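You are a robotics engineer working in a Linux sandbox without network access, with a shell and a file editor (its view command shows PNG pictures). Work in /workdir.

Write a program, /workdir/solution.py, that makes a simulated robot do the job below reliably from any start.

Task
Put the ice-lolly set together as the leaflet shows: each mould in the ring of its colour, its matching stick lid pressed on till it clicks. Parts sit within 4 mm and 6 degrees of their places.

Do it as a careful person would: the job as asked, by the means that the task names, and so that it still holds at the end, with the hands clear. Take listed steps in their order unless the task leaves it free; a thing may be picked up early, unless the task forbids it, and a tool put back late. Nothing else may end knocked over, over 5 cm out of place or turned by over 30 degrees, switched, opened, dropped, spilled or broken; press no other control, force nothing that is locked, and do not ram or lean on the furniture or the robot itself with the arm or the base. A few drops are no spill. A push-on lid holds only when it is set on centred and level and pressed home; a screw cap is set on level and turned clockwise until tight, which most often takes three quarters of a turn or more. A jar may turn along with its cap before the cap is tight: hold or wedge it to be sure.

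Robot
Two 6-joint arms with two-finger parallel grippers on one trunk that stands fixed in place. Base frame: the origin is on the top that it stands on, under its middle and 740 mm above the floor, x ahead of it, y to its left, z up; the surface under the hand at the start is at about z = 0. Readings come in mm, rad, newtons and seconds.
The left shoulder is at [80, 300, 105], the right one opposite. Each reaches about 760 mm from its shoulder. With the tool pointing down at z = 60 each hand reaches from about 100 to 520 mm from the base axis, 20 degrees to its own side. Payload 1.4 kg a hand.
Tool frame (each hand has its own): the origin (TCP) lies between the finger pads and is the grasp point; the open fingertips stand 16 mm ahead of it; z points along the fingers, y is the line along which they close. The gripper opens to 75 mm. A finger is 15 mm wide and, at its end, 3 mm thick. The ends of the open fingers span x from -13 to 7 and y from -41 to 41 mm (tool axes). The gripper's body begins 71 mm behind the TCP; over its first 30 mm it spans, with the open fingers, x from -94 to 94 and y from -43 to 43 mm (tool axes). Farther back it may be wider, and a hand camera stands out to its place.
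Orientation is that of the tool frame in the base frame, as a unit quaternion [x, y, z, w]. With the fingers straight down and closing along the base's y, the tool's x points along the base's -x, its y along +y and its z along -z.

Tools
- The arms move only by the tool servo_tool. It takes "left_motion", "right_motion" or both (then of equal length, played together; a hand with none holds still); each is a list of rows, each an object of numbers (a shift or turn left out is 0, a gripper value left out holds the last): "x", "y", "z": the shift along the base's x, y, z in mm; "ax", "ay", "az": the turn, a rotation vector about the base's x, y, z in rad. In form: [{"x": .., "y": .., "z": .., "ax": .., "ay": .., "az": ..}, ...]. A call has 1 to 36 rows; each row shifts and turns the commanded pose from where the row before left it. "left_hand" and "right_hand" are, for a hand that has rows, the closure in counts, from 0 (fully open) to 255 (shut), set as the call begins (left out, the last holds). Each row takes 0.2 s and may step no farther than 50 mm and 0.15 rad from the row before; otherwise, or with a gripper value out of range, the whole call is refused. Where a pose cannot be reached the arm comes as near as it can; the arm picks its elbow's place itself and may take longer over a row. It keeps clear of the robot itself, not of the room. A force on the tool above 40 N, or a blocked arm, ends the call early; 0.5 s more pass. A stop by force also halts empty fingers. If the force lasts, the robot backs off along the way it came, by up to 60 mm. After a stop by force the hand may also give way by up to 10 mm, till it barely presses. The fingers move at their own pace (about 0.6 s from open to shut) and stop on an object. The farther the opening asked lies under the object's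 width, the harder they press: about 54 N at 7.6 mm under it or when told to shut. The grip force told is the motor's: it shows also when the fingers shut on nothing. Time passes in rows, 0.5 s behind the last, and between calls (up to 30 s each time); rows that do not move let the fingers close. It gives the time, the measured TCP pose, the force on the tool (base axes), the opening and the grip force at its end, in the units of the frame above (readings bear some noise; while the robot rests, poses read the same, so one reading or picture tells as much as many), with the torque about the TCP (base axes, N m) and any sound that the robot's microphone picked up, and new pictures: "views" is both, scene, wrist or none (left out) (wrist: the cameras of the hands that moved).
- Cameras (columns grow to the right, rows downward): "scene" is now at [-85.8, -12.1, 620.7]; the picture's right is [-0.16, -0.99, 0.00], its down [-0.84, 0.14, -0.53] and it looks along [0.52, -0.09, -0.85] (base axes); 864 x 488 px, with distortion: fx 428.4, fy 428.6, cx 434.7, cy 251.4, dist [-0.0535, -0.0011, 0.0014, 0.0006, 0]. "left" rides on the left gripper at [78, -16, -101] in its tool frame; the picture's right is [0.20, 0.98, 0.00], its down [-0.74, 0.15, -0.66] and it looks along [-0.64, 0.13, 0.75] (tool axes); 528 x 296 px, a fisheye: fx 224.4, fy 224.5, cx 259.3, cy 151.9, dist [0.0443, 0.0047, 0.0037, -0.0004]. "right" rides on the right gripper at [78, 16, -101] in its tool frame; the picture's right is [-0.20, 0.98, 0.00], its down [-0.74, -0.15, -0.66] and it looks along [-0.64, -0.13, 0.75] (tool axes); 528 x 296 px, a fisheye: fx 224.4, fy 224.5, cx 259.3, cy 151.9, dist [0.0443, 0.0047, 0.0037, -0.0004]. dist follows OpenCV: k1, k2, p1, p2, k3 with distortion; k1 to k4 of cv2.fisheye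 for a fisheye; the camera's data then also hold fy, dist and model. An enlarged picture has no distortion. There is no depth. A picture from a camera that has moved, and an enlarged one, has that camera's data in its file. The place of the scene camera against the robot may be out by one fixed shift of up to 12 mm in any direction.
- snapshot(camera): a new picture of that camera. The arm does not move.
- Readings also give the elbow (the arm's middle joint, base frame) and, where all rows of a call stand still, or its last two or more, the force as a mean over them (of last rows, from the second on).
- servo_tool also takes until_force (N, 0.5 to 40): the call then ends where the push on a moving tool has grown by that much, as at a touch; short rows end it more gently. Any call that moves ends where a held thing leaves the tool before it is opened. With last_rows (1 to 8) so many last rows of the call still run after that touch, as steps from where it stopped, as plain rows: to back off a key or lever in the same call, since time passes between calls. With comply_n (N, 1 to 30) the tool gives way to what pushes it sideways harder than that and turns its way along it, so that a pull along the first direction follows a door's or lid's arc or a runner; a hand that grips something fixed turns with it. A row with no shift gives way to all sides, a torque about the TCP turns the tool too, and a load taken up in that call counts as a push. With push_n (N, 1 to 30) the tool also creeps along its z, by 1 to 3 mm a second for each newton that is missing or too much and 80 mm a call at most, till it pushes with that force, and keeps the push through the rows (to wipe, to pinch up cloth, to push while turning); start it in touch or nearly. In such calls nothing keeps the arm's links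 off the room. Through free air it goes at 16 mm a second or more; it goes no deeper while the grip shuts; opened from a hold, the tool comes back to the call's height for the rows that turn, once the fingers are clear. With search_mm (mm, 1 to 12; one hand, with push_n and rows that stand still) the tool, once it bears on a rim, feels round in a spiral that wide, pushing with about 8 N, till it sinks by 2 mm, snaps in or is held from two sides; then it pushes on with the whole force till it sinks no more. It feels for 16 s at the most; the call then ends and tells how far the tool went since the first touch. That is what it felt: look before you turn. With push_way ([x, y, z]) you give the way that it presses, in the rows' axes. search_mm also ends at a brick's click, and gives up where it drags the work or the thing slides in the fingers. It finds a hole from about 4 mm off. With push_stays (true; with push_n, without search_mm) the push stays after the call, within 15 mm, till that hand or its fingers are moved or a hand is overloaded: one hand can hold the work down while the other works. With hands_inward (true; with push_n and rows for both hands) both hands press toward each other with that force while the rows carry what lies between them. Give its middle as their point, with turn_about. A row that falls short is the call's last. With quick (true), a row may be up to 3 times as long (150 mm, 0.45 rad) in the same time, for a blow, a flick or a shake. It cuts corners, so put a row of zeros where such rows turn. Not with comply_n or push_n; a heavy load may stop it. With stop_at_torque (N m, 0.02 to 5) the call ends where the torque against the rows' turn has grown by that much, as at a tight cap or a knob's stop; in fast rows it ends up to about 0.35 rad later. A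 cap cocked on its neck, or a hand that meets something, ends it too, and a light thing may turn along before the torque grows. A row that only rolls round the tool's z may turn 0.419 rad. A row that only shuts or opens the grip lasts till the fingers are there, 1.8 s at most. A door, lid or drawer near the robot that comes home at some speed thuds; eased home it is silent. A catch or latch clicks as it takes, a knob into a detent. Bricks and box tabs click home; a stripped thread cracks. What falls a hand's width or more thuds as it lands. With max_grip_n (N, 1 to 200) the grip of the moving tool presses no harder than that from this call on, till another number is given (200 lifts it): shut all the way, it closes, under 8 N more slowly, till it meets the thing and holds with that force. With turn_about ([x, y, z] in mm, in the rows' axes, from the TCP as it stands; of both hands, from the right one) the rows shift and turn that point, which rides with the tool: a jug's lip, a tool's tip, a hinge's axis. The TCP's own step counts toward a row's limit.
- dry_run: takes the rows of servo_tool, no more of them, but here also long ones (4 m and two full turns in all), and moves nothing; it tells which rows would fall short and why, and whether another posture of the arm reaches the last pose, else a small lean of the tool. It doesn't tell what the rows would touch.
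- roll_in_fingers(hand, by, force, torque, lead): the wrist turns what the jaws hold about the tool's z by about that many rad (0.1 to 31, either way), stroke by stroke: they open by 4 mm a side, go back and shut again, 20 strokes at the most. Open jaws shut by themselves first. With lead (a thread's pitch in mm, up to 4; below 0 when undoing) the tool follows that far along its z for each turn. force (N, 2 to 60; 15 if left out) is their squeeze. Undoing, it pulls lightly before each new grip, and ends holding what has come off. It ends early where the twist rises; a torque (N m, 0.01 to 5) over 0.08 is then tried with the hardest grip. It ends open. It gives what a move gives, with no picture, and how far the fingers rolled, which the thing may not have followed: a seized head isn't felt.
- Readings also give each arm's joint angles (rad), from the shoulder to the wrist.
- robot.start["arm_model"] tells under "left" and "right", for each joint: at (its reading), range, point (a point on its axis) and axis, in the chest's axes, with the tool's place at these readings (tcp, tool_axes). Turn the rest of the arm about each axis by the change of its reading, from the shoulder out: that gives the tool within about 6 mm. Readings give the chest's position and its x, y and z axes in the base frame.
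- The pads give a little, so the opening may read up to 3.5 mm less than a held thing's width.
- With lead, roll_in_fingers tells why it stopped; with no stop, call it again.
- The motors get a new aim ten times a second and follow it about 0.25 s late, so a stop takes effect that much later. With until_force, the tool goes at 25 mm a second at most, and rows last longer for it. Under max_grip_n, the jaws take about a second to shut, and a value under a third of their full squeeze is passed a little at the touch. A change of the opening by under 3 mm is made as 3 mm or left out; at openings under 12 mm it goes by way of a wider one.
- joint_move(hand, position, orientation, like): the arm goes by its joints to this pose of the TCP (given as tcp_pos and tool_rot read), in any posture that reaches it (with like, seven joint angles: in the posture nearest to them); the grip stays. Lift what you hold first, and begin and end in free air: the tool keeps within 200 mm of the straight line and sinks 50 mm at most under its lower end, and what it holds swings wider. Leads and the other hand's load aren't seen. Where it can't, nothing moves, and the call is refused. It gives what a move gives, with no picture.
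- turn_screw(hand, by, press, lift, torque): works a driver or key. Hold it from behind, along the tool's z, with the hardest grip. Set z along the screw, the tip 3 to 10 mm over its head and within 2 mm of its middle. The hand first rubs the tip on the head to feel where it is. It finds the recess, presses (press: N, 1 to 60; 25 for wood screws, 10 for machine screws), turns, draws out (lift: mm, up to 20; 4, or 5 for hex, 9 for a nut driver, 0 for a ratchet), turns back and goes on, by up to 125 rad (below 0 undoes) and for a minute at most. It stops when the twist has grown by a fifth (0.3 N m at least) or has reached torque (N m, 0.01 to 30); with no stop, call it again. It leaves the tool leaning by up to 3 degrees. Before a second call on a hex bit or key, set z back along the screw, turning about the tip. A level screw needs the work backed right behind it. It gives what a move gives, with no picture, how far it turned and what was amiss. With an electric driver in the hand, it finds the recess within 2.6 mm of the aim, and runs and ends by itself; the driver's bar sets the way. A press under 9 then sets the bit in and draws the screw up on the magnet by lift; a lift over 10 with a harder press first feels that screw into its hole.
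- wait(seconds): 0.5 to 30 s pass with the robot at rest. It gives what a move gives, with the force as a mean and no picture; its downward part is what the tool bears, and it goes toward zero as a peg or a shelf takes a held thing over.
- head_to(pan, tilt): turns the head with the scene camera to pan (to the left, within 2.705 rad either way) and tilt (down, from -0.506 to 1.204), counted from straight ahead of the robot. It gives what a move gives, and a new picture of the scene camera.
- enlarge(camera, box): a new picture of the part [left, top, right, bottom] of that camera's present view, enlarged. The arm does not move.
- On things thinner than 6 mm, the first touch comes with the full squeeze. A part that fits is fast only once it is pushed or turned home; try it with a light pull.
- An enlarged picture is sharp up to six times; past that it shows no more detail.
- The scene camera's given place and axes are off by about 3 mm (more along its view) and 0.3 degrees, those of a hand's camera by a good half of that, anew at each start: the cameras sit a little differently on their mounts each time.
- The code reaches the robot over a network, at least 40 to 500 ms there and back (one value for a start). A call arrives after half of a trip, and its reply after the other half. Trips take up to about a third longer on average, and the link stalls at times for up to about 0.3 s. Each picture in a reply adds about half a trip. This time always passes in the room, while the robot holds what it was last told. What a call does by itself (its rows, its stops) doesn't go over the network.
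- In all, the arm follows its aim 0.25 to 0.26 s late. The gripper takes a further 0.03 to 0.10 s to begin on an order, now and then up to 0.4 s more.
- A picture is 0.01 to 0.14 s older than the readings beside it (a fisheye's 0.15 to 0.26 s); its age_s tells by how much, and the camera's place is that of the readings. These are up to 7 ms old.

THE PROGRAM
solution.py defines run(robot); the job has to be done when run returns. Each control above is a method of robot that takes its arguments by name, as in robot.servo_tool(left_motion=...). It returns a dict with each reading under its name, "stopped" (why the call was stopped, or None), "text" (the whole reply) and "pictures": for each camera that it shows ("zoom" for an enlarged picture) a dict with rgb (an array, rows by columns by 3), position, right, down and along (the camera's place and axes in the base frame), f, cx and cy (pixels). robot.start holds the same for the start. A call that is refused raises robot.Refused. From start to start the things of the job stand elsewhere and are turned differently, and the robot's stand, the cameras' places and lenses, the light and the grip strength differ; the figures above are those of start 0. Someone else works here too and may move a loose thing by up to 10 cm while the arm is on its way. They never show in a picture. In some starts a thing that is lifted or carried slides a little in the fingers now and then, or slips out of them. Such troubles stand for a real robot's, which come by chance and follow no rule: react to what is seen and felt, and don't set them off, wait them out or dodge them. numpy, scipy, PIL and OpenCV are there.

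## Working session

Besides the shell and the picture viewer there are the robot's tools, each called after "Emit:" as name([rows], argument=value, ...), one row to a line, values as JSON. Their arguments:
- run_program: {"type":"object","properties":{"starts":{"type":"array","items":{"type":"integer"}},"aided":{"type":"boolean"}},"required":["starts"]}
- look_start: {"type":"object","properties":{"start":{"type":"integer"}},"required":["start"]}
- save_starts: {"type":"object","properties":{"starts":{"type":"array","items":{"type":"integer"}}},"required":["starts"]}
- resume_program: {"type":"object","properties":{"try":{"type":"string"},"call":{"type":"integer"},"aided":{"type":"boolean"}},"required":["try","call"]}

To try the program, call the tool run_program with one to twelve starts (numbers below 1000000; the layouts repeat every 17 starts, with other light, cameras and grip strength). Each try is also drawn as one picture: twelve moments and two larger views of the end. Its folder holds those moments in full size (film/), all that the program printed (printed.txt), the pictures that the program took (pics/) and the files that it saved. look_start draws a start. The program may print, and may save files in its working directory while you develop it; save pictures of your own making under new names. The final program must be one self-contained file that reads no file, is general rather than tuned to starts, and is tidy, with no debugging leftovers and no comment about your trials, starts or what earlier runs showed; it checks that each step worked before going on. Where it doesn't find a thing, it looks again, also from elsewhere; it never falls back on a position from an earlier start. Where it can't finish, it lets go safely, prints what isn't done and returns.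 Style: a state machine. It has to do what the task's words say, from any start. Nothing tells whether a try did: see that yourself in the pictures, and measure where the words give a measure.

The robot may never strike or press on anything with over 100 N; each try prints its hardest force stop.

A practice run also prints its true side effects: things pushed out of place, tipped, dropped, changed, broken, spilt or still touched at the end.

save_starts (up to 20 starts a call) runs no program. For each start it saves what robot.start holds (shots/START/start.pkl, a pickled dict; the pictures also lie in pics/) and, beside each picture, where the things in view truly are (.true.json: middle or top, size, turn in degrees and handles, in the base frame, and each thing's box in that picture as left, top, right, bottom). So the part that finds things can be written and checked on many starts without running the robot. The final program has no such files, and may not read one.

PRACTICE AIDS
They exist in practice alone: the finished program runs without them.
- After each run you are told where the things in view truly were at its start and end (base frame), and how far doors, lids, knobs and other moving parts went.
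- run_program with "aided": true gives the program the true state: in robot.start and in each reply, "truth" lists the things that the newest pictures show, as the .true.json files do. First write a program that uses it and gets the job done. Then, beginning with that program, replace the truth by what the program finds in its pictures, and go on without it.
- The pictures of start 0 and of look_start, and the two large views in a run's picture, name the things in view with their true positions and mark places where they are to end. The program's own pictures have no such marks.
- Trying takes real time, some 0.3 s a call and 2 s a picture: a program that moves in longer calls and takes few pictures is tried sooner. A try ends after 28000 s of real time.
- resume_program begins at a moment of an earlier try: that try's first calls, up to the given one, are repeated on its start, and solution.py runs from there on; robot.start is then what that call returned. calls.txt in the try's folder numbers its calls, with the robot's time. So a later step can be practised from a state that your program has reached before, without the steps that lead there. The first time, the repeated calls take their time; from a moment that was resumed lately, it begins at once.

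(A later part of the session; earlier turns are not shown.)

```bash
cd /workdir && awk '/call 305/,/call 400/' runs/038_start42/log.txt | cut -c1-230 | head -120
```

```text
> verify orange lid call 305
   #306 t610.5 r sweep 32  off [-2.3 -1.4 -1.8] 0.9d F [0.4, -0.7, 0.6] gap 41.8
  fit93 judge orange lid at [426.4 153.9  20.1] t71.0 moved [-0.8  0.1 -0.2] 2.6d n=243 share=0.91 | vs truth [1.  0.6 0.5] t71
  rests orange lid [419.  152.6  17.5] t71
> check  call 307
> choose  call 308
  PLAN orange lid [419.  152.6  17.5] t71 left w16 lean 60 r0.7 to SEAT ways at [-4.2  1.1 24.5] z [-0.16, -0.26, -0.95] [[9, 14, 52]] [[0, 0, 30]] [[0, 0, 66]] [[-26, 8, 48]] cpu 0.2
> reach orange lid call 308
   #309 t612.8 l set_fingers 4 {'left_hand': 133} off [-1.9 -2.4 -0.2] 0.7d F [0.4, 0.3, 0.3] gap 35.8
   #310 t620.0 l sweep 33  off [ 4.6 -3.6 -2.4] 1.2d F [-1.9, 1.0, -1.3] gap 35.8
   #311 t621.0 l settle 2  off [ 7.8 -2.5 -1.5] 1.8d F [-0.5, -0.6, -0.6] gap 35.8
   #312 t621.9 l settle 2  off [ 6.9 -1.8 -2.1] 1.5d F [-2.2, 0.5, -0.8] gap 35.8
   #313 t622.9 l settle 2  off [ 1.4 -0.8 -3.5] 0.5d F [2.9, -1.1, -0.5] gap 35.8
  fit94 learn left doubt 7 miss 1.1 marks +3 q [-0.2  0.8  0.9  1.4  0.3 -0.2] err [-0.   0.5 -0.2  4.5  0.1 -0.6] [19.3  0.4 -3.3]
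  fit95 reach[0] orange lid at [425.2 154.7  21.9] t71.1 moved [-1.2  0.8  1.9] 0.1d n=132 share=0.84 | vs truth [-0.2  1.3  2.3] t71
> approach orange lid call 315
   #316 t627.2 l approach 15 {'until_force': 12} off [-16.1  -3.3   8.5] 4.4d F [-1.7, 0.9, 1.9] gap 36.1
!! approach Trouble('the left hand is caught on something')
PRINT approach: the left hand is caught on something
> recover orange lid call 316
   #317 t628.6 l set_fingers 4 {'left_hand': 133} off [-16.3  -3.    7.9] 4.5d F [-1.1, 0.1, 3.0] gap 36.1
   #318 t631.8 l recover 13  off [ 3.9 -2.6 -1.7] 1.2d F [-1.0, 0.4, -0.8] gap 35.8
> survey  call 318
   #319 t639.0 l sweep 33  off [-12.5  -2.2  -0.7] 4.4d F [-0.2, -0.2, 0.1] gap 35.8
  fit96 judge orange lid at [424.8 153.8  21.4] t71.1 moved [-0.4 -0.9 -0.6] 0.2d n=139 share=0.91 | vs truth [0.4 0.5 1.8] t71
> choose  call 328
> audit orange lid call 328
  fit97 judge plate at [361.1   7.3  56.7] t0.2 moved [ 0.1 -0.   0.7] 0.2d n=524 share=0.67 | vs truth [0.1 0.3 0.7] t0
  fit98 judge orange mould at [361.3 -39.9  97.5] t1.3 moved [ 1.3 -1.3  0.5] 1.3d n=107 share=0.75 | vs truth [0.4 0.5 0.1] t0
  fit99 judge plate at [361.    7.4  56.8] t0.2 moved [-0.1  0.   0.8] 0.2d n=294 share=0.57 | vs truth [0.  0.4 0.8] t0
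  fit100 judge red mould at [424.1 -40.   96.8] t0.5 moved [ 0.3  0.2 -0.2] 0.5d n=105 share=0.91 | vs truth [ 1.8 -0.1 -0.7] t0
  fit101 judge plate at [361.1   7.3  56.8] t0.1 moved [ 0.  -0.   0.8] 0.1d n=435 share=0.72 | vs truth [0.1 0.3 0.8] t0
  fit102 judge purple mould at [299.3  54.2  97. ] t1.1 moved [ 1.  -0.7  0. ] 1.1d n=104 share=0.52 | vs truth [ 1.4  0.3 -0.5] t0
  fit103 judge plate at [361.1   7.4  56.7] t0.2 moved [0.  0.  0.7] 0.2d n=564 share=0.68 | vs truth [0.1 0.4 0.7] t0
  fit104 judge blue mould at [364.4  52.   97.8] t1.7 moved [ 2.1 -1.4  0.8] 1.7d n=112 share=0.74 | vs truth [0.2 0.1 0.3] t0
  fit105 judge plate at [361.1   7.3  56.7] t0.1 moved [ 0.  -0.   0.7] 0.1d n=291 share=0.56 | vs truth [0.1 0.3 0.7] t0
  fit106 judge green mould at [428.2  51.8  97.4] t1.8 moved [2.  0.1 0.4] 1.8d n=111 share=0.93 | vs truth [-0.1 -0.3 -0. ] t0
  fit107 judge plate at [361.1   7.3  56.7] t0.2 moved [-0.1  0.   0.7] 0.2d n=465 share=0.70 | vs truth [0.1 0.3 0.7] t0
  fit108 judge yellow mould at [297.9 -36.3  98.3] t0.5 moved [1.9 0.7 1.3] 0.5d n=133 share=0.89 | vs truth [ 0.5 -0.2  0.8] t0
> check  call 334
> choose  call 335
  PLAN orange lid [417.4 152.5  18.8] t71 left w16 lean 60 r0.9 to SEAT ways at [ 0.  0. 28.] z [-0.2, -0.8, -0.57] [[4, 16, 11], [4, 16, 46]] [[0, 0, 30]] [[0, 0, 66]] [[-46, 13, 27]] cpu 0.2
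> reach orange lid call 335
   #336 t647.1 l set_fingers 4 {'left_hand': 153} off [-12.8  -2.7  -0.4] 4.3d F [-0.3, 0.4, -0.3] gap 29.8
   #337 t654.5 l sweep 34  off [-6.3 -1.  -3.4] 1.3d F [-2.9, -0.4, -0.9] gap 29.8
   #338 t655.5 l settle 2  off [ 3.6 -0.4 -3.4] 1.3d F [-1.8, -1.3, -0.8] gap 29.8
  fit109 learn left doubt 7 miss 3.3 marks +3 q [-0.   0.9  1.   1.4  0.9  0.5] err [-0.1  0.5 -0.2  4.4  0.1 -0.7] [19.1  0.6 -2.8]
   #drift [ 0.6  0.9 -0.4]
  fit110 reach[0] orange lid at [424.5 155.4  21. ] t71.2 moved [-0.3  1.6 -0.4] 0.5d n=127 share=0.82 | vs truth [0.  2.  1.4] t71
> approach orange lid call 340
   #341 t659.2 l approach 16 {'until_force': 12} off [-6.   9.3 24.5] 5.5d F [-2.4, -0.8, 0.0] gap 29.8 ** stopped in row 12 (left hand): the force on the tool changed by as much as was asked; the commanded pose now lies on the ro
!! approach Trouble('the hand met something on its way to the orange lid')
PRINT approach: the hand met something on its way to the orange lid
> recover orange lid call 341
   #342 t660.6 l set_fingers 4 {'left_hand': 153} off [0. 0. 0.] 0.0d F [-1.8, -0.2, 0.1] gap 29.8
   #343 t663.8 l recover 13  off [ 2.9 -0.7 -3.1] 0.7d F [-1.2, -0.3, -1.0] gap 29.8
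> survey  call 343
   #344 t671.2 l sweep 34  off [-1.8  0.6 -6.6] 1.2d F [-0.6, -0.6, 1.4] gap 29.8
  fit111 judge orange lid at [425.3 154.1  20.9] t71.1 moved [ 0.8 -1.3 -0.1] 1.6d n=138 share=0.90 | vs truth [ 0.8 -0.1  1.3] t71
> choose  call 353
> audit orange lid call 353
  fit112 judge plate at [361.1   7.3  56.7] t0.2 moved [0.1 0.  0.7] 0.2d n=524 share=0.66 | vs truth [0.1 0.3 0.7] t0
  fit113 judge orange mould at [361.5 -39.9  97.4] t1.6 moved [ 1.5 -1.3  0.4] 1.6d n=106 share=0.75 | vs truth [ 0.4  0.5 -0.1] t0
  fit114 judge plate at [361.1   7.4  56.8] t0.2 moved [-0.1  0.   0.8] 0.2d n=294 share=0.56 | vs truth [0.1 0.4 0.8] t0
  fit115 judge red mould at [424.2 -40.   96.7] t0.6 moved [ 0.4  0.2 -0.3] 0.6d n=105 share=0.91 | vs truth [ 1.8 -0.1 -0.8] t0
  fit116 judge plate at [361.1   7.3  56.8] t0.1 moved [ 0.  -0.   0.8] 0.1d n=434 share=0.72 | vs truth [0.1 0.3 0.8] t0
  fit117 judge purple mould at [299.3  54.2  97. ] t1.2 moved [ 1.  -0.8  0. ] 1.2d n=103 share=0.52 | vs truth [ 1.5  0.6 -0.5] t0
  fit118 judge plate at [361.1   7.3  56.7] t0.2 moved [0.  0.  0.7] 0.2d n=567 share=0.69 | vs truth [0.1 0.3 0.7] t0
  fit119 judge blue mould at [364.5  52.   97.7] t1.8 moved [ 2.2 -1.4  0.7] 1.8d n=117 share=0.77 | vs truth [0.2 0.  0.3] t0
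  fit120 judge plate at [361.1   7.3  56.7] t0.2 moved [ 0.  -0.   0.7] 0.2d n=292 share=0.56 | vs truth [0.1 0.3 0.7] t0
  fit121 judge green mould at [428.3  51.8  97.4] t1.9 moved [2.  0.1 0.4] 1.9d n=111 share=0.93 | vs truth [-0.1 -0.3 -0. ] t0
  fit122 judge plate at [361.1   7.3  56.7] t0.2 moved [-0.1  0.   0.7] 0.2d n=463 share=0.70 | vs truth [0.1 0.3 0.7] t0
  fit123 judge yellow mould at [297.9 -36.3  98.3] t0.5 moved [2.  0.7 1.3] 0.5d n=137 share=0.91 | vs truth [ 0.5 -0.2  0.8] t0
> check  call 359
> choose  call 360
  PLAN orange lid [417.8 152.9  18.3] t71 left w16 lean 75 r1.6 to SEAT ways at [-4.7 -1.2 29.3] z [0.02, 0.26, -0.97] [[-1, -14, 53]] [[0, 0, 30]] [[0, 0, 66]] [[-33, -8, 44]] cpu 0.4
> reach orange lid call 360
   #361 t679.6 l set_fingers 4 {'left_hand': 92} off [-1.1  0.8 -7.4] 1.3d F [-0.4, -0.7, -0.9] gap 47.8
   #362 t686.6 l sweep 32  off [11.9 -5.  -3.3] 3.2d F [0.8, 0.3, -0.3] gap 47.8
   #363 t687.4 l settle 2  off [11.  -5.4 -5.2] 2.8d F [1.7, -0.6, -1.5] gap 47.8 ** None ['left hand out of reach, approached as far as the arm can: row 1 (row 1: joint 4 at its end (1 is at the shoulder); short by 5.0 mm and 0.0
!! reach Trouble('the left arm was stopped: out of reach')
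PRINT reach: the left arm was stopped: out of reach
> recover orange lid call 363
> survey  call 363
   #364 t694.2 l sweep 31  off [-16.6  11.1   2.8] 5.3d F [0.3, -0.6, 0.2] gap 47.8
> choose  call 373
> audit orange lid call 373
  fit124 judge plate at [361.1   7.3  56.7] t0.2 moved [0.1 0.  0.7] 0.2d n=523 share=0.66 | vs truth [0.1 0.3 0.7] t0
  fit125 judge orange mould at [361.5 -39.9  97.4] t1.5 moved [ 1.5 -1.3  0.4] 1.5d n=105 share=0.74 | vs truth [ 0.4  0.5 -0. ] t0
  fit126 judge plate at [361.1   7.4  56.7] t0.2 moved [-0.1  0.   0.7] 0.2d n=294 share=0.56 | vs truth [0.1 0.4 0.7] t0
  fit127 judge red mould at [424.2 -40.   96.7] t0.6 moved [ 0.3  0.2 -0.3] 0.6d n=106 share=0.91 | vs truth [ 1.8 -0.  -0.8] t0
  fit128 judge plate at [361.1   7.3  56.8] t0.1 moved [ 0.  -0.   0.8] 0.1d n=432 share=0.72 | vs truth [0.1 0.3 0.8] t0
  fit129 judge purple mould at [299.3  54.2  97. ] t1.1 moved [ 0.9 -0.7  0. ] 1.1d n=106 share=0.54 | vs truth [ 1.5  0.3 -0.5] t0
  fit130 judge plate at [361.1   7.3  56.7] t0.2 moved [0.  0.  0.7] 0.2d n=567 share=0.69 | vs truth [0.1 0.3 0.7] t0
  fit131 judge blue mould at [364.6  52.   97.7] t1.9 moved [ 2.3 -1.3  0.7] 1.9d n=114 share=0.76 | vs truth [ 0.2 -0.   0.2] t0
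  fit132 judge plate at [361.1   7.3  56.7] t0.1 moved [-0.  -0.   0.7] 0.1d n=295 share=0.57 | vs truth [0.1 0.3 0.7] t0
  fit133 judge green mould at [428.3  51.8  97.5] t1.9 moved [2.  0.1 0.5] 1.9d n=111 share=0.93 | vs truth [-0.1 -0.3 -0. ] t0
  fit134 judge plate at [361.1   7.3  56.7] t0.2 moved [-0.   0.   0.7] 0.2d n=464 share=0.70 | vs truth [0.1 0.3 0.7] t0
  fit135 judge yellow mould at [297.9 -36.3  98.3] t0.5 moved [2.  0.7 1.3] 0.5d n=135 share=0.91 | vs truth [ 0.5 -0.2  0.8] t0
> check  call 379
> choose  call 380
  PLAN orange lid [417.8 152.9  18.3] t71 left w16 lean 75 r1.6 to SEAT ways at [-4.7 -1.2 29.3] z [0.02, 0.26, -0.97] [[-1, -14, 53]] [[0, 0, 30]] [[0, 0, 66]] [[-33, -8, 44]] cpu 0.4
> reach orange lid call 380
   #381 t701.8 l set_fingers 4 {'left_hand': 92} off [-16.2  11.4   2.3] 5.4d F [-0.3, -0.7, 0.2] gap 47.8
   #382 t708.4 l sweep 32  off [2.4 2.4 6.2] 2.6d F [-0.8, 1.0, -0.3] gap 47.8 ** None ['left hand out of reach, approached as far as the arm can: row 30 (row 30: joint 4 at its end (1 is at the shoulder); short by 6.0 mm and 0.05
!! reach Trouble('the left arm was stopped: out of reach')
PRINT reach: the left arm was stopped: out of reach
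> recover orange lid call 382
   #383 t710.0 l sweep 5  off [-16.6   7.6  -2.2] 5.2d F [0.6, -0.6, -0.2] gap 47.8
> survey  call 383
   #384 t716.4 l sweep 29  off [-13.2   5.6  -2.6] 5.0d F [0.2, -0.3, 0.0] gap 47.8
> choose  call 393
> audit orange lid call 393
  fit136 judge plate at [361.1   7.3  56.7] t0.2 moved [0.1 0.  0.7] 0.2d n=527 share=0.66 | vs truth [0.1 0.3 0.7] t0
  fit137 judge orange mould at [361.5 -39.9  97.4] t1.6 moved [ 1.5 -1.3  0.4] 1.6d n=106 share=0.74 | vs truth [ 0.4  0.5 -0. ] t0
  fit138 judge plate at [361.1   7.4  56.7] t0.1 moved [-0.1  0.   0.7] 0.1d n=294 share=0.56 | vs truth [0.1 0.4 0.7] t0
  fit139 judge red mould at [424.1 -40.   96.8] t0.4 moved [ 0.2  0.2 -0.2] 0.4d n=107 share=0.91 | vs truth [ 1.8 -0.  -0.7] t0
  fit140 judge plate at [361.1   7.3  56.8] t0.1 moved [ 0.  -0.   0.8] 0.1d n=435 share=0.72 | vs truth [0.1 0.3 0.8] t0
  fit141 judge purple mould at [299.2  54.2  97.1] t1.0 moved [ 0.9 -0.7  0.1] 1.0d n=105 share=0.53 | vs truth [ 1.4  0.3 -0.4] t0
  fit142 judge plate at [361.1   7.3  56.7] t0.2 moved [0.  0.  0.7] 0.2d n=570 share=0.69 | vs truth [0.1 0.3 0.7] t0
```

```bash
cd /workdir && sed -n 1,176p src/p1_geometry.py | grep -n "JOINT\|PARK" ; grep -n "PARK" src/p6_planning.py | head; cat dev.py | sed -n 1,140p
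```

```text
133:JOINT_LOW = np.array([-2.58, -1.535, 0.035, -1.535, -1.535, -2.059])
134:JOINT_HIGH = np.array([2.58, 2.059, 3.054, 1.535, 1.535, 2.059])
9:PARK = np.array([0.0, -0.7, 1.9, -0.6, 0.0, 0.0])
"""Development wrapper: logs calls, states and fits to files in the run's folder."""
import sys, pickle, time, traceback, json, glob, os, copyreg
sys.path.insert(0,'/workdir')
import core
from core import *
from dv import overlay, undump
np.set_printoptions(precision=1,suppress=True,linewidth=200)
cv2.setNumThreads(1)
LOG=open('log.txt','w'); TRACK=open('track.txt','w')
def log(*a): print(*a,file=LOG,flush=True)
class Proxy:
    def __init__(s,robot,n=0): s.r=robot; s.start=robot.start; s.Refused=robot.Refused; s.n=n; s.truth={}; s.note(robot.start); s.t=0
    def note(s,rep):
        t=rep.get('truth') or []
        for o in (t['things'] if isinstance(t,dict) else t):
            old=s.truth.get(o['name']); s.truth[o['name']]=o
            if old and 'shirt' not in o['name'] and norm(np.subtract(o['centre'],old['centre']))>6 and not (JOB and JOB.part and tname(JOB.part)==o['name'] and JOB.hold is not None): log('  MOVED',o['name'],old['centre'],'->',o['centre'],'t',o.get('tilt'),'call',s.n)
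    def __getattr__(s,name):
        f=getattr(s.r,name)
        def call(**k):
            s.n+=1; rep=f(**k); s.note(rep)
            if name=='enlarge' and k['camera'] in HANDS:
                a=JOB.arms[HANDS.index(k['camera'])]; d=rep['pictures']['zoom']['position']-(forward(a.hand,a.q)@a.mount)[:3,3]
                if norm(d)>0.6: log('   #drift',d)
            if name=='servo_tool':
                s.t=rep['time']
                extra=[l for l in rep['text'].split('\n') if l and not l.startswith(('left_','right_','time','chest','head','truth')) and 'allow a turn' not in l and 'so far' not in l and l!=rep['stopped']]
                h='left' if 'left_motion' in k else 'right'; a=JOB.arms[HANDS.index(h)]
                q=joints_from_reading(h,rep[h+'_joint angles']); T=forward(h,q); qc=inverse(h,a.aim)[0]
                opts={x:v for x,v in k.items() if not x.endswith('motion')}
                who=sys._getframe(3).f_code.co_name; G=stepped(a.aim,-a.lead)
                print(json.dumps([h,who,JOB.hold is not None,a.q.tolist(),qc.tolist(),q.tolist(),rep[h+'_ft_force'],rep[h+'_torque']]),file=TRACK,flush=True)
                log(f"   #{s.n} t{rep['time']} {h[0]} {who} {len(k[h+'_motion'])} {opts or ''} off",T[:3,3]-G[:3,3],f"{np.degrees(apart(T,G)[1]):.1f}d F",rep[h+'_ft_force'],'gap',rep[h+'_finger_gap'],*(['T',rep[h+'_torque'],[(o['centre'],o['tilt']) for n,o in s.truth.items() if n.startswith(JOB.part.colour)]] if who=='push' else []),*(['**',rep['stopped'],extra] if extra or rep['stopped'] else []))
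            return rep
        return call
JOB=None; FITS=[0]
def tname(t): return {'plate':'white rack plate','stand':'steel lolly stand'}.get(t.kind) or f"{t.colour} {'lolly mould' if t.kind=='mould' else 'stick lid'}"
def brief(t): return f"{t.name} {t.middle()} t{np.degrees(np.arccos(np.clip(t.T[2,2],-1,1))):.0f}{'' if t.sure else ' unsure'}"
_assess=Job.assess; CASES=open('cases.pkl','wb')
_fit=core.fit_thing
def fit_thing_kept(*a,**k):
    f=_fit(*a,**k); fit_thing_kept.last=(a[0],f); return f
core.fit_thing=fit_thing_kept
def assess(self,thing,view,slack,reach=12.0):
    T,merit=_assess(self,thing,view,slack,reach); shown,f=fit_thing_kept.last
    k=1
    while sys._getframe(k).f_code.co_name in('measured','locate','ring_in'): k+=1
    who=sys._getframe(k).f_code.co_name; o=self.robot.truth.get(tname(thing))
    pickle.dump(dict(call=self.robot.n,who=who,T=view.T,white=self.white if view.size[0]>600 else self.arm.white,thing=(thing.kind,thing.T,thing.colour),slack=slack,reach=reach,clicked=set(self.clicked),
        things=[(t.kind,t.T,t.colour,t.seated) for t in self.things if t is not thing],truth=o,tool=self.arm.tool()),CASES); CASES.flush()
    if who=='likeliest':
        fr=sys._getframe(k); trials=fr.f_locals['trials']; HOLDS_.append((merit*trials[len(HOLDS_)][3],thing.T,shown,f))
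        if len(HOLDS_)<len(trials): return T,merit
        j=int(np.argmax([h[0] for h in HOLDS_])); m,_,shown,f=HOLDS_[j]; before=HOLDS_[0][1]; who=sys._getframe(k+1).f_code.co_name+f'[{j}]'; HOLDS_.clear()
    else: m,before=merit,thing.T
    FITS[0]+=1; n=FITS[0]
    turn=angle_between(f.T[:3,2],before[:3,2]) if thing.shape else apart(f.T,before)[1]
    tr=f"| vs truth {(thing.middle(f.T)+(11*EZ if thing.kind=='plate' else 0))-o['centre']} t{o['tilt']}" if o else ''
    log(f"  fit{n} {who} {thing.name} at",f.T[:3,3],f"t{np.degrees(np.arccos(min(1,f.T[2,2]))):.1f} moved",f.T[:3,3]-before[:3,3],f"{np.degrees(turn):.1f}d n={f.count} share={f.share:.2f}{'' if m else ' REJECTED'}",tr)
    cv2.imwrite(f'fit{n:03d}.jpg',overlay(view,[(s,T) for c,s,T in shown.placed(f.T) if c in HUES]),[1,80])
    return T,merit
Job.assess=assess; HOLDS_=[]
_conf=Sight.confirms
def confirms(self,thing):
    r=_conf(self,thing)
    if not r:
        FITS[0]+=1; log(f'  fit{FITS[0]} NOT CONFIRMED',brief(thing),self.agreement(thing,self.view.mask(thing.colour)) if thing.shape else '')
        cv2.imwrite(f'fit{FITS[0]:03d}.jpg',overlay(self.view,[(s,T) for c,s,T in thing.placed()]),[1,80])
    return r
Sight.confirms=confirms
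_fp=Sight.find_parts
def find_parts(self,colour,kinds):
    r=_fp(self,colour,kinds)
    if JOB.robot.n>15:
        for p in r: log('  found',brief(p))
    return r
Sight.find_parts=find_parts
_learn=Arm.learn
def learn(self,view,things,doubt):
    n=len(self.marks); m=_learn(self,view,things,doubt); FITS[0]+=1
    e=self.error
    log(f"  fit{FITS[0]} learn {self.hand} doubt {doubt:.0f} miss {m or -1:.1f} marks +{len(self.marks)-n} q",self.q,'err',np.degrees(e[:6]),e[6:9])
    cv2.imwrite(f'fit{FITS[0]:03d}.jpg',overlay(view,[(s,T) for t in things for c,s,T in t.placed() if c in COLOURS and apply(inv(view.T),T[:3,3])[2]>60],2),[1,70])
    return m
Arm.learn=learn
RISK=[0]; _adopt=Job.adopt
def adopt(self,part,plan):
    m=_adopt(self,part,plan)
    if m: RISK[0]=m.risk
    return m
Job.adopt=adopt
def slim(cls,drop):
    def make(o): return (object.__new__,(cls,),{k:v for k,v in vars(o).items() if k not in drop})
    return make
class Pk(pickle.Pickler):
    dispatch_table={**copyreg.dispatch_table,View:slim(View,('image','hsv','masks','edges')),Planner:slim(Planner,('grips',))}
    def persistent_id(s,o): return 'robot' if isinstance(o,Proxy) else None
def dump(job,f): Pk(open(f,'wb')).dump(job)
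def wrap_state(name):
    f=getattr(Job,name)
    def g(self):
        t=time.process_time(); log(f"> {name} {self.part.name if self.part and name not in ('choose','check','survey') else ''} call {self.robot.n}")
        if name in SAVE_AT: dump(self,f'state_{self.robot.n}_{name}.pkl')
        try: r=f(self)
        except Exception as e: log('!!',name,repr(e)); dump(self,f'trouble_{self.robot.n}.pkl'); raise
        if name=='choose' and r and r.__name__=='reach':
            take,put=self.take,self.put; G=inv(take.part_T)@take.tool
            log(f"  PLAN {brief(self.part)} {take.arm.hand} w{take.width:.0f} lean {np.degrees(np.arctan2(np.hypot(G[0,2],G[1,2]),-G[2,2]))*np.sign(-G[2,0]):.0f} r{RISK[0]:.1f} to",
                *(['SEAT'] if self.to_seat else [put.part_T[:3,3],f"t{np.degrees(np.arccos(min(1,put.part_T[2,2]))):.0f}"] if put else ['ROLL' if take.stroke else 'PINCH']),'ways at',G[:3,3],'z',take.tool[:3,2].round(2).tolist(),*[np.round(w).astype(int).tolist() for w in (take.empty,take.loaded)+((put.loaded,put.empty) if put else ())],f'cpu {time.process_time()-t:.1f}')
            COUNT['carries']+=1
        if name=='verify': log('  VERIFIED' if self.part.seated else '  rests',brief(self.part))
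        if STOP and STOP(self,name): return None
        return r
    g.__name__=name; setattr(Job,name,g)
SAVE_AT=('choose','seat_lid','press','recover','seat_plate'); STOP=None; COUNT={'carries':0}
STATES=[n for n in 'audit begin check survey calibrate inspect search choose reach grasp carry lay_down seat_plate seat_mould seat_lid press release verify recover unload let_go finish give_up roll approach'.split() if hasattr(Job,n)]
for n in STATES: wrap_state(n)
def run(robot,resume=None,state=None):
    global JOB
    t=time.time()
    if resume:
        _,n,name=os.path.basename(resume)[:-4].split('_',2); P=Proxy(robot,int(n)); JOB=undump('/workdir/runs/'+resume,P)
        JOB.planner.grips=Planner(JOB.arms,JOB.things).grips
        if not hasattr(JOB,'audit_due'): JOB.audit_due=True
        for a in JOB.arms:
            if not hasattr(a,'postures'): a.postures,a.doubt=[a.q]*12,7.
        for thing in JOB.things: thing.shape=SHAPES.get(thing.kind); thing.members=Thing(thing.kind,thing.T,thing.colour).members
    else: P=Proxy(robot); JOB=Job(P); name='begin'
    import builtins
    core.print=lambda *a: log('PRINT',*a)
    try: JOB.run(getattr(JOB,state or name))
    except Exception: log(traceback.format_exc()); print(traceback.format_exc()[-500:])
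    print(f'calls {P.n} undone {len(JOB.undone())} carries {COUNT["carries"]} troubles {JOB.troubles} real {time.time()-t:.0f}s cpu {time.process_time():.0f}s')
```

```bash
cd /workdir && grep "^   #[0-9]* t[0-9.]* l " runs/038_start42/log.txt | cut -c1-150 | awk 'NR>=1' | awk -F'#' '{split($2,a," "); if (a[1]>=200 && a[1]<=345 || a[1]>=580 && a[1]<=670 || a[1]>900) print}' | sed 's/ F \[.*gap/ gap/' | head -120
```

```text
   #200 t413.1 l release 13  off [-1.7  1.8 -1.4] 0.3d gap 61.9
   #201 t420.9 l sweep 36  off [ 3.3  0.8 -1.1] 0.6d gap 61.9
   #204 t423.1 l set_fingers 4 {'left_hand': 65} off [ 2.7  1.9 -0.3] 0.3d gap 55.9
   #205 t430.9 l sweep 36  off [-0.7  2.5 -0.8] 1.0d gap 55.9
   #206 t431.8 l sweep 1  off [-0.7  2.5 -0.8] 1.0d gap 55.9
   #209 t436.0 l approach 15 {'until_force': 12} off [-1.5  2.3  0.9] 0.7d gap 55.9
   #210 t436.9 l settle 2  off [-1.6 -0.6 -0.1] 0.6d gap 55.9
   #211 t437.9 l settle 2  off [ 0.1 -0.   0.4] 0.2d gap 55.9
   #212 t439.5 l set_fingers 4 {'left_hand': 255} off [0.4 0.1 0.6] 0.2d gap 39.8
   #213 t441.7 l grasp 8  off [ 2.   1.9 -0. ] 0.5d gap 39.8
   #215 t449.0 l sweep 31  off [-2.4  1.9 -0.2] 0.8d gap 39.8
   #217 t451.1 l bring 5  off [-0.5  3.5 -0.7] 0.4d gap 39.8
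   #218 t452.1 l settle 2  off [ 0.2 -0.1  1.9] 0.7d gap 39.8
   #219 t453.1 l settle 2  off [ 0.8 -0.5  1.1] 0.3d gap 39.8
   #220 t454.1 l settle 2  off [-0.4 -1.  -0.3] 0.5d gap 39.8
   #222 t455.8 l bring 4  off [-1.5 -0.1 -0.6] 0.5d gap 39.8
   #223 t456.8 l settle 2  off [-0.2  3.  -2.8] 0.9d gap 39.8
   #224 t457.8 l settle 2  off [0.4 0.4 0.2] 0.3d gap 39.8
   #225 t460.5 l bring 12 {'until_force': 7} off [ 3.3 -0.3 12.4] 0.8d gap 39.8 ** stopped in row 10 (left hand): the force on the 
   #226 t462.1 l set_fingers 4 {'left_hand': 65} off [-0.7 -0.9 -0.2] 0.3d gap 55.9
   #227 t465.2 l release 13  off [-2.4 -4.5 -1.5] 1.2d gap 55.9
   #228 t470.9 l sweep 25  off [-1.3 -1.  -4.3] 1.2d gap 55.9
   #231 t473.1 l set_fingers 4 {'left_hand': 3} off [-1.5 -1.  -4.1] 1.1d gap 73.9
   #232 t478.7 l sweep 25  off [-1.  -3.5 -1.7] 0.6d gap 73.9
   #235 t482.9 l approach 15 {'until_force': 12} off [-3.7 -3.4 -2.7] 1.1d gap 73.9
   #236 t483.9 l settle 2  off [-0.5 -2.   0.6] 0.6d gap 73.9
   #237 t484.9 l settle 2  off [-0.1 -1.7  0.8] 0.3d gap 73.9
   #238 t485.9 l settle 2  off [-0.7  0.   0.4] 0.3d gap 73.9
   #239 t487.6 l set_fingers 4 {'left_hand': 255} off [ 0.2  0.4 -0.1] 0.2d gap 39.8
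   #240 t490.6 l grasp 12  off [ 2.4  2.  -1.5] 0.5d gap 39.8
   #242 t495.2 l sweep 18  off [-1.4 -3.   0.1] 1.0d gap 39.8
   #244 t497.1 l bring 5  off [-2.4 -1.  -3.9] 1.5d gap 39.8
   #245 t498.1 l settle 2  off [-2.2  0.8 -2.1] 0.8d gap 39.8
   #246 t499.1 l settle 2  off [-0.5 -0.2  0.1] 0.3d gap 39.8
   #248 t500.9 l bring 4  off [ 1.6 -1.   0.8] 0.4d gap 39.8
   #249 t501.9 l settle 2  off [2.9 0.9 0.7] 0.6d gap 39.8
   #250 t502.9 l settle 2  off [ 1.  -0.6 -0.1] 0.3d gap 39.8
   #251 t505.8 l bring 11 {'until_force': 7} off [-1.9 -0.1  1.1] 0.3d gap 39.8
   #252 t507.6 l set_fingers 4 {'left_hand': 3} off [-2.  -1.1  1.8] 0.4d gap 73.8
   #253 t510.7 l release 13  off [-0.5 -0.1  1.6] 0.4d gap 73.8
   #254 t516.5 l sweep 26  off [-0.3 -2.5 -1.2] 0.9d gap 73.8
   #309 t612.8 l set_fingers 4 {'left_hand': 133} off [-1.9 -2.4 -0.2] 0.7d gap 35.8
   #310 t620.0 l sweep 33  off [ 4.6 -3.6 -2.4] 1.2d gap 35.8
   #311 t621.0 l settle 2  off [ 7.8 -2.5 -1.5] 1.8d gap 35.8
   #312 t621.9 l settle 2  off [ 6.9 -1.8 -2.1] 1.5d gap 35.8
   #313 t622.9 l settle 2  off [ 1.4 -0.8 -3.5] 0.5d gap 35.8
   #316 t627.2 l approach 15 {'until_force': 12} off [-16.1  -3.3   8.5] 4.4d gap 36.1
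   #317 t628.6 l set_fingers 4 {'left_hand': 133} off [-16.3  -3.    7.9] 4.5d gap 36.1
   #318 t631.8 l recover 13  off [ 3.9 -2.6 -1.7] 1.2d gap 35.8
   #319 t639.0 l sweep 33  off [-12.5  -2.2  -0.7] 4.4d gap 35.8
   #336 t647.1 l set_fingers 4 {'left_hand': 153} off [-12.8  -2.7  -0.4] 4.3d gap 29.8
   #337 t654.5 l sweep 34  off [-6.3 -1.  -3.4] 1.3d gap 29.8
   #338 t655.5 l settle 2  off [ 3.6 -0.4 -3.4] 1.3d gap 29.8
   #341 t659.2 l approach 16 {'until_force': 12} off [-6.   9.3 24.5] 5.5d gap 29.8 ** stopped in row 12 (left hand): the force on
   #342 t660.6 l set_fingers 4 {'left_hand': 153} off [0. 0. 0.] 0.0d gap 29.8
   #343 t663.8 l recover 13  off [ 2.9 -0.7 -3.1] 0.7d gap 29.8
   #344 t671.2 l sweep 34  off [-1.8  0.6 -6.6] 1.2d gap 29.8
   #581 t924.0 l set_fingers 4 {'left_hand': 92} off [-13.5   7.5  -0.3] 5.3d gap 47.8
   #582 t930.6 l sweep 32  off [2.1 2.1 3.4] 2.2d gap 47.8 ** None ['left hand out of reach, approached as far as the arm can: row
   #583 t932.2 l sweep 5  off [-16.4   8.2  -2.2] 5.2d gap 47.8
   #584 t938.6 l sweep 29  off [-13.6   6.6   0. ] 4.7d gap 47.8
   #623 t995.2 l set_fingers 4 {'left_hand': 133} off [-13.    6.   -0.7] 4.7d gap 35.8
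   #624 t1003.0 l sweep 36  off [-12.8   9.3  -3.1] 4.1d gap 35.8
   #625 t1004.6 l sweep 5  off [-13.9   8.2  -2.5] 4.0d gap 35.8
   #626 t1012.4 l sweep 36  off [-8.8  4.1 -1.3] 5.2d gap 35.8
   #627 t1014.0 l sweep 5  off [-11.7   3.1  -1. ] 4.7d gap 35.8
   #644 t1020.8 l set_fingers 4 {'left_hand': 133} off [-11.3   3.   -1.4] 4.7d gap 35.8
   #645 t1028.9 l sweep 36  off [-13.4   7.8  -1.5] 4.3d gap 35.8
   #646 t1030.5 l sweep 5  off [-14.2   7.4  -1.7] 4.3d gap 35.8
   #647 t1038.3 l sweep 36  off [-8.   4.2 -5.5] 5.4d gap 35.8
   #648 t1039.9 l sweep 5  off [-11.7   4.7  -2. ] 4.9d gap 35.8
   #665 t1046.8 l set_fingers 4 {'left_hand': 133} off [-11.7   4.7  -2. ] 4.9d gap 35.8
   #666 t1054.5 l sweep 36  off [-13.8   8.3  -1.8] 4.2d gap 35.8
   #667 t1056.1 l sweep 5  off [-14.2   7.   -2.2] 4.3d gap 35.8
   #668 t1063.9 l sweep 36  off [-11.2   5.6  -6.5] 5.4d gap 35.8
   #669 t1065.5 l sweep 5  off [-10.5   5.1  -4.2] 5.1d gap 35.8
```

```bash
cd /workdir; grep -n "363 t\|#382 t" runs/038_start42/log.txt; python3 - <<'P'
import json, numpy as np
np.set_printoptions(precision=3,suppress=True,linewidth=200)
L=[json.loads(l) for l in open('/workdir/runs/038_start42/track.txt')]
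logs=[l for l in open('/workdir/runs/038_start42/log.txt') if l.startswith('   #') and not l.startswith('   #drift')]
for t,l in zip(L,logs):
    n=int(l.split()[0][1:])
    if 309<=n<=319 or 337<=n<=344 or 361<=n<=364 or 381<=n<=384:
        print(n,t[1],'cmd',np.array(t[4]),'q-cmd',np.array(t[5])-t[4])
P
```

```text
513:   #363 t687.4 l settle 2  off [11.  -5.4 -5.2] 2.8d F [1.7, -0.6, -1.5] gap 47.8 ** None ['left hand out of reach, approached as far as the arm can: row 1 (row 1: joint 4 at its end (1 is at the shoulder); short by 5.0 mm and 0.035 rad)']
538:   #382 t708.4 l sweep 32  off [2.4 2.4 6.2] 2.6d F [-0.8, 1.0, -0.3] gap 47.8 ** None ['left hand out of reach, approached as far as the arm can: row 30 (row 30: joint 4 at its end (1 is at the shoulder); short by 6.0 mm and 0.052 rad)']
309 set_fingers cmd [ 0.02  -0.695  1.899 -0.613  0.012 -0.016] q-cmd [-0.025 -0.012  0.     0.025 -0.005  0.014]
310 sweep cmd [-0.182  0.804  0.904  1.465  0.283 -0.224] q-cmd [-0.005  0.001  0.004 -0.027  0.003 -0.005]
311 settle cmd [-0.178  0.804  0.899  1.488  0.281 -0.22 ] q-cmd [-0.005  0.006 -0.005 -0.05   0.005 -0.009]
312 settle cmd [-0.177  0.799  0.907  1.51   0.278 -0.216] q-cmd [-0.005  0.011 -0.01  -0.07   0.008 -0.011]
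313 settle cmd [-0.177  0.795  0.913  1.53   0.276 -0.213] q-cmd [-0.005  0.006  0.009 -0.087  0.01  -0.014]
316 approach cmd [-0.21   0.757  1.179  1.293  0.283 -0.249] q-cmd [-0.005  0.004 -0.01   0.004  0.044 -0.022]
317 set_fingers cmd [-0.21   0.757  1.179  1.293  0.283 -0.249] q-cmd [-0.005  0.006 -0.011  0.006  0.042 -0.022]
318 recover cmd [-0.175  0.788  0.917  1.533  0.277 -0.213] q-cmd [-0.005  0.008 -0.001 -0.09   0.018 -0.014]
319 sweep cmd [ 0.069 -0.738  1.846 -0.458  0.049 -0.049] q-cmd [-0.041 -0.007 -0.001  0.029 -0.007  0.019]
337 sweep cmd [-0.005  0.852  1.087  1.488  0.921  0.462] q-cmd [-0.011  0.     0.    -0.041 -0.011 -0.019]
338 settle cmd [-0.001  0.866  1.053  1.502  0.932  0.471] q-cmd [-0.011  0.008 -0.011 -0.057 -0.01  -0.01 ]
341 approach cmd [-0.03   0.874  1.226  1.274  0.947  0.413] q-cmd [ 0.025  0.02  -0.083  0.133  0.035  0.023]
342 set_fingers cmd [-0.005  0.894  1.143  1.407  0.983  0.436] q-cmd [-0. -0.  0. -0.  0. -0.]
343 recover cmd [-0.003  0.865  1.057  1.456  0.928  0.454] q-cmd [-0.002  0.008 -0.005 -0.013  0.001  0.002]
344 sweep cmd [ 0.  -0.7  1.9 -0.6 -0.   0. ] q-cmd [ 0.002 -0.023  0.02   0.022  0.002  0.009]
361 set_fingers cmd [ 0.  -0.7  1.9 -0.6 -0.   0. ] q-cmd [-0.    -0.023  0.022  0.022 -0.002  0.009]
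362 sweep cmd [-0.432  0.805  0.836  1.515 -0.243 -0.667] q-cmd [ 0.003 -0.006  0.016 -0.068  0.008  0.013]
363 settle cmd [-0.435  0.809  0.826  1.566 -0.249 -0.677] q-cmd [ 0.004 -0.006  0.027 -0.117  0.012  0.019]
364 sweep cmd [ 0.  -0.7  1.9 -0.6 -0.   0. ] q-cmd [ 0.01  -0.047 -0.071  0.186 -0.057 -0.012]
381 set_fingers cmd [ 0.  -0.7  1.9 -0.6 -0.   0. ] q-cmd [ 0.012 -0.047 -0.069  0.185 -0.056 -0.012]
382 sweep cmd [-0.432  0.805  0.836  1.515 -0.243 -0.667] q-cmd [ 0.008 -0.056  0.066 -0.059  0.004  0.013]
383 sweep cmd [-0.388  0.65   0.945  1.297 -0.218 -0.598] q-cmd [-0.005  0.018 -0.025  0.098 -0.023 -0.022]
384 sweep cmd [ 0.  -0.7  1.9 -0.6 -0.   0. ] q-cmd [-0.059 -0.05  -0.036  0.144 -0.098  0.045]
```

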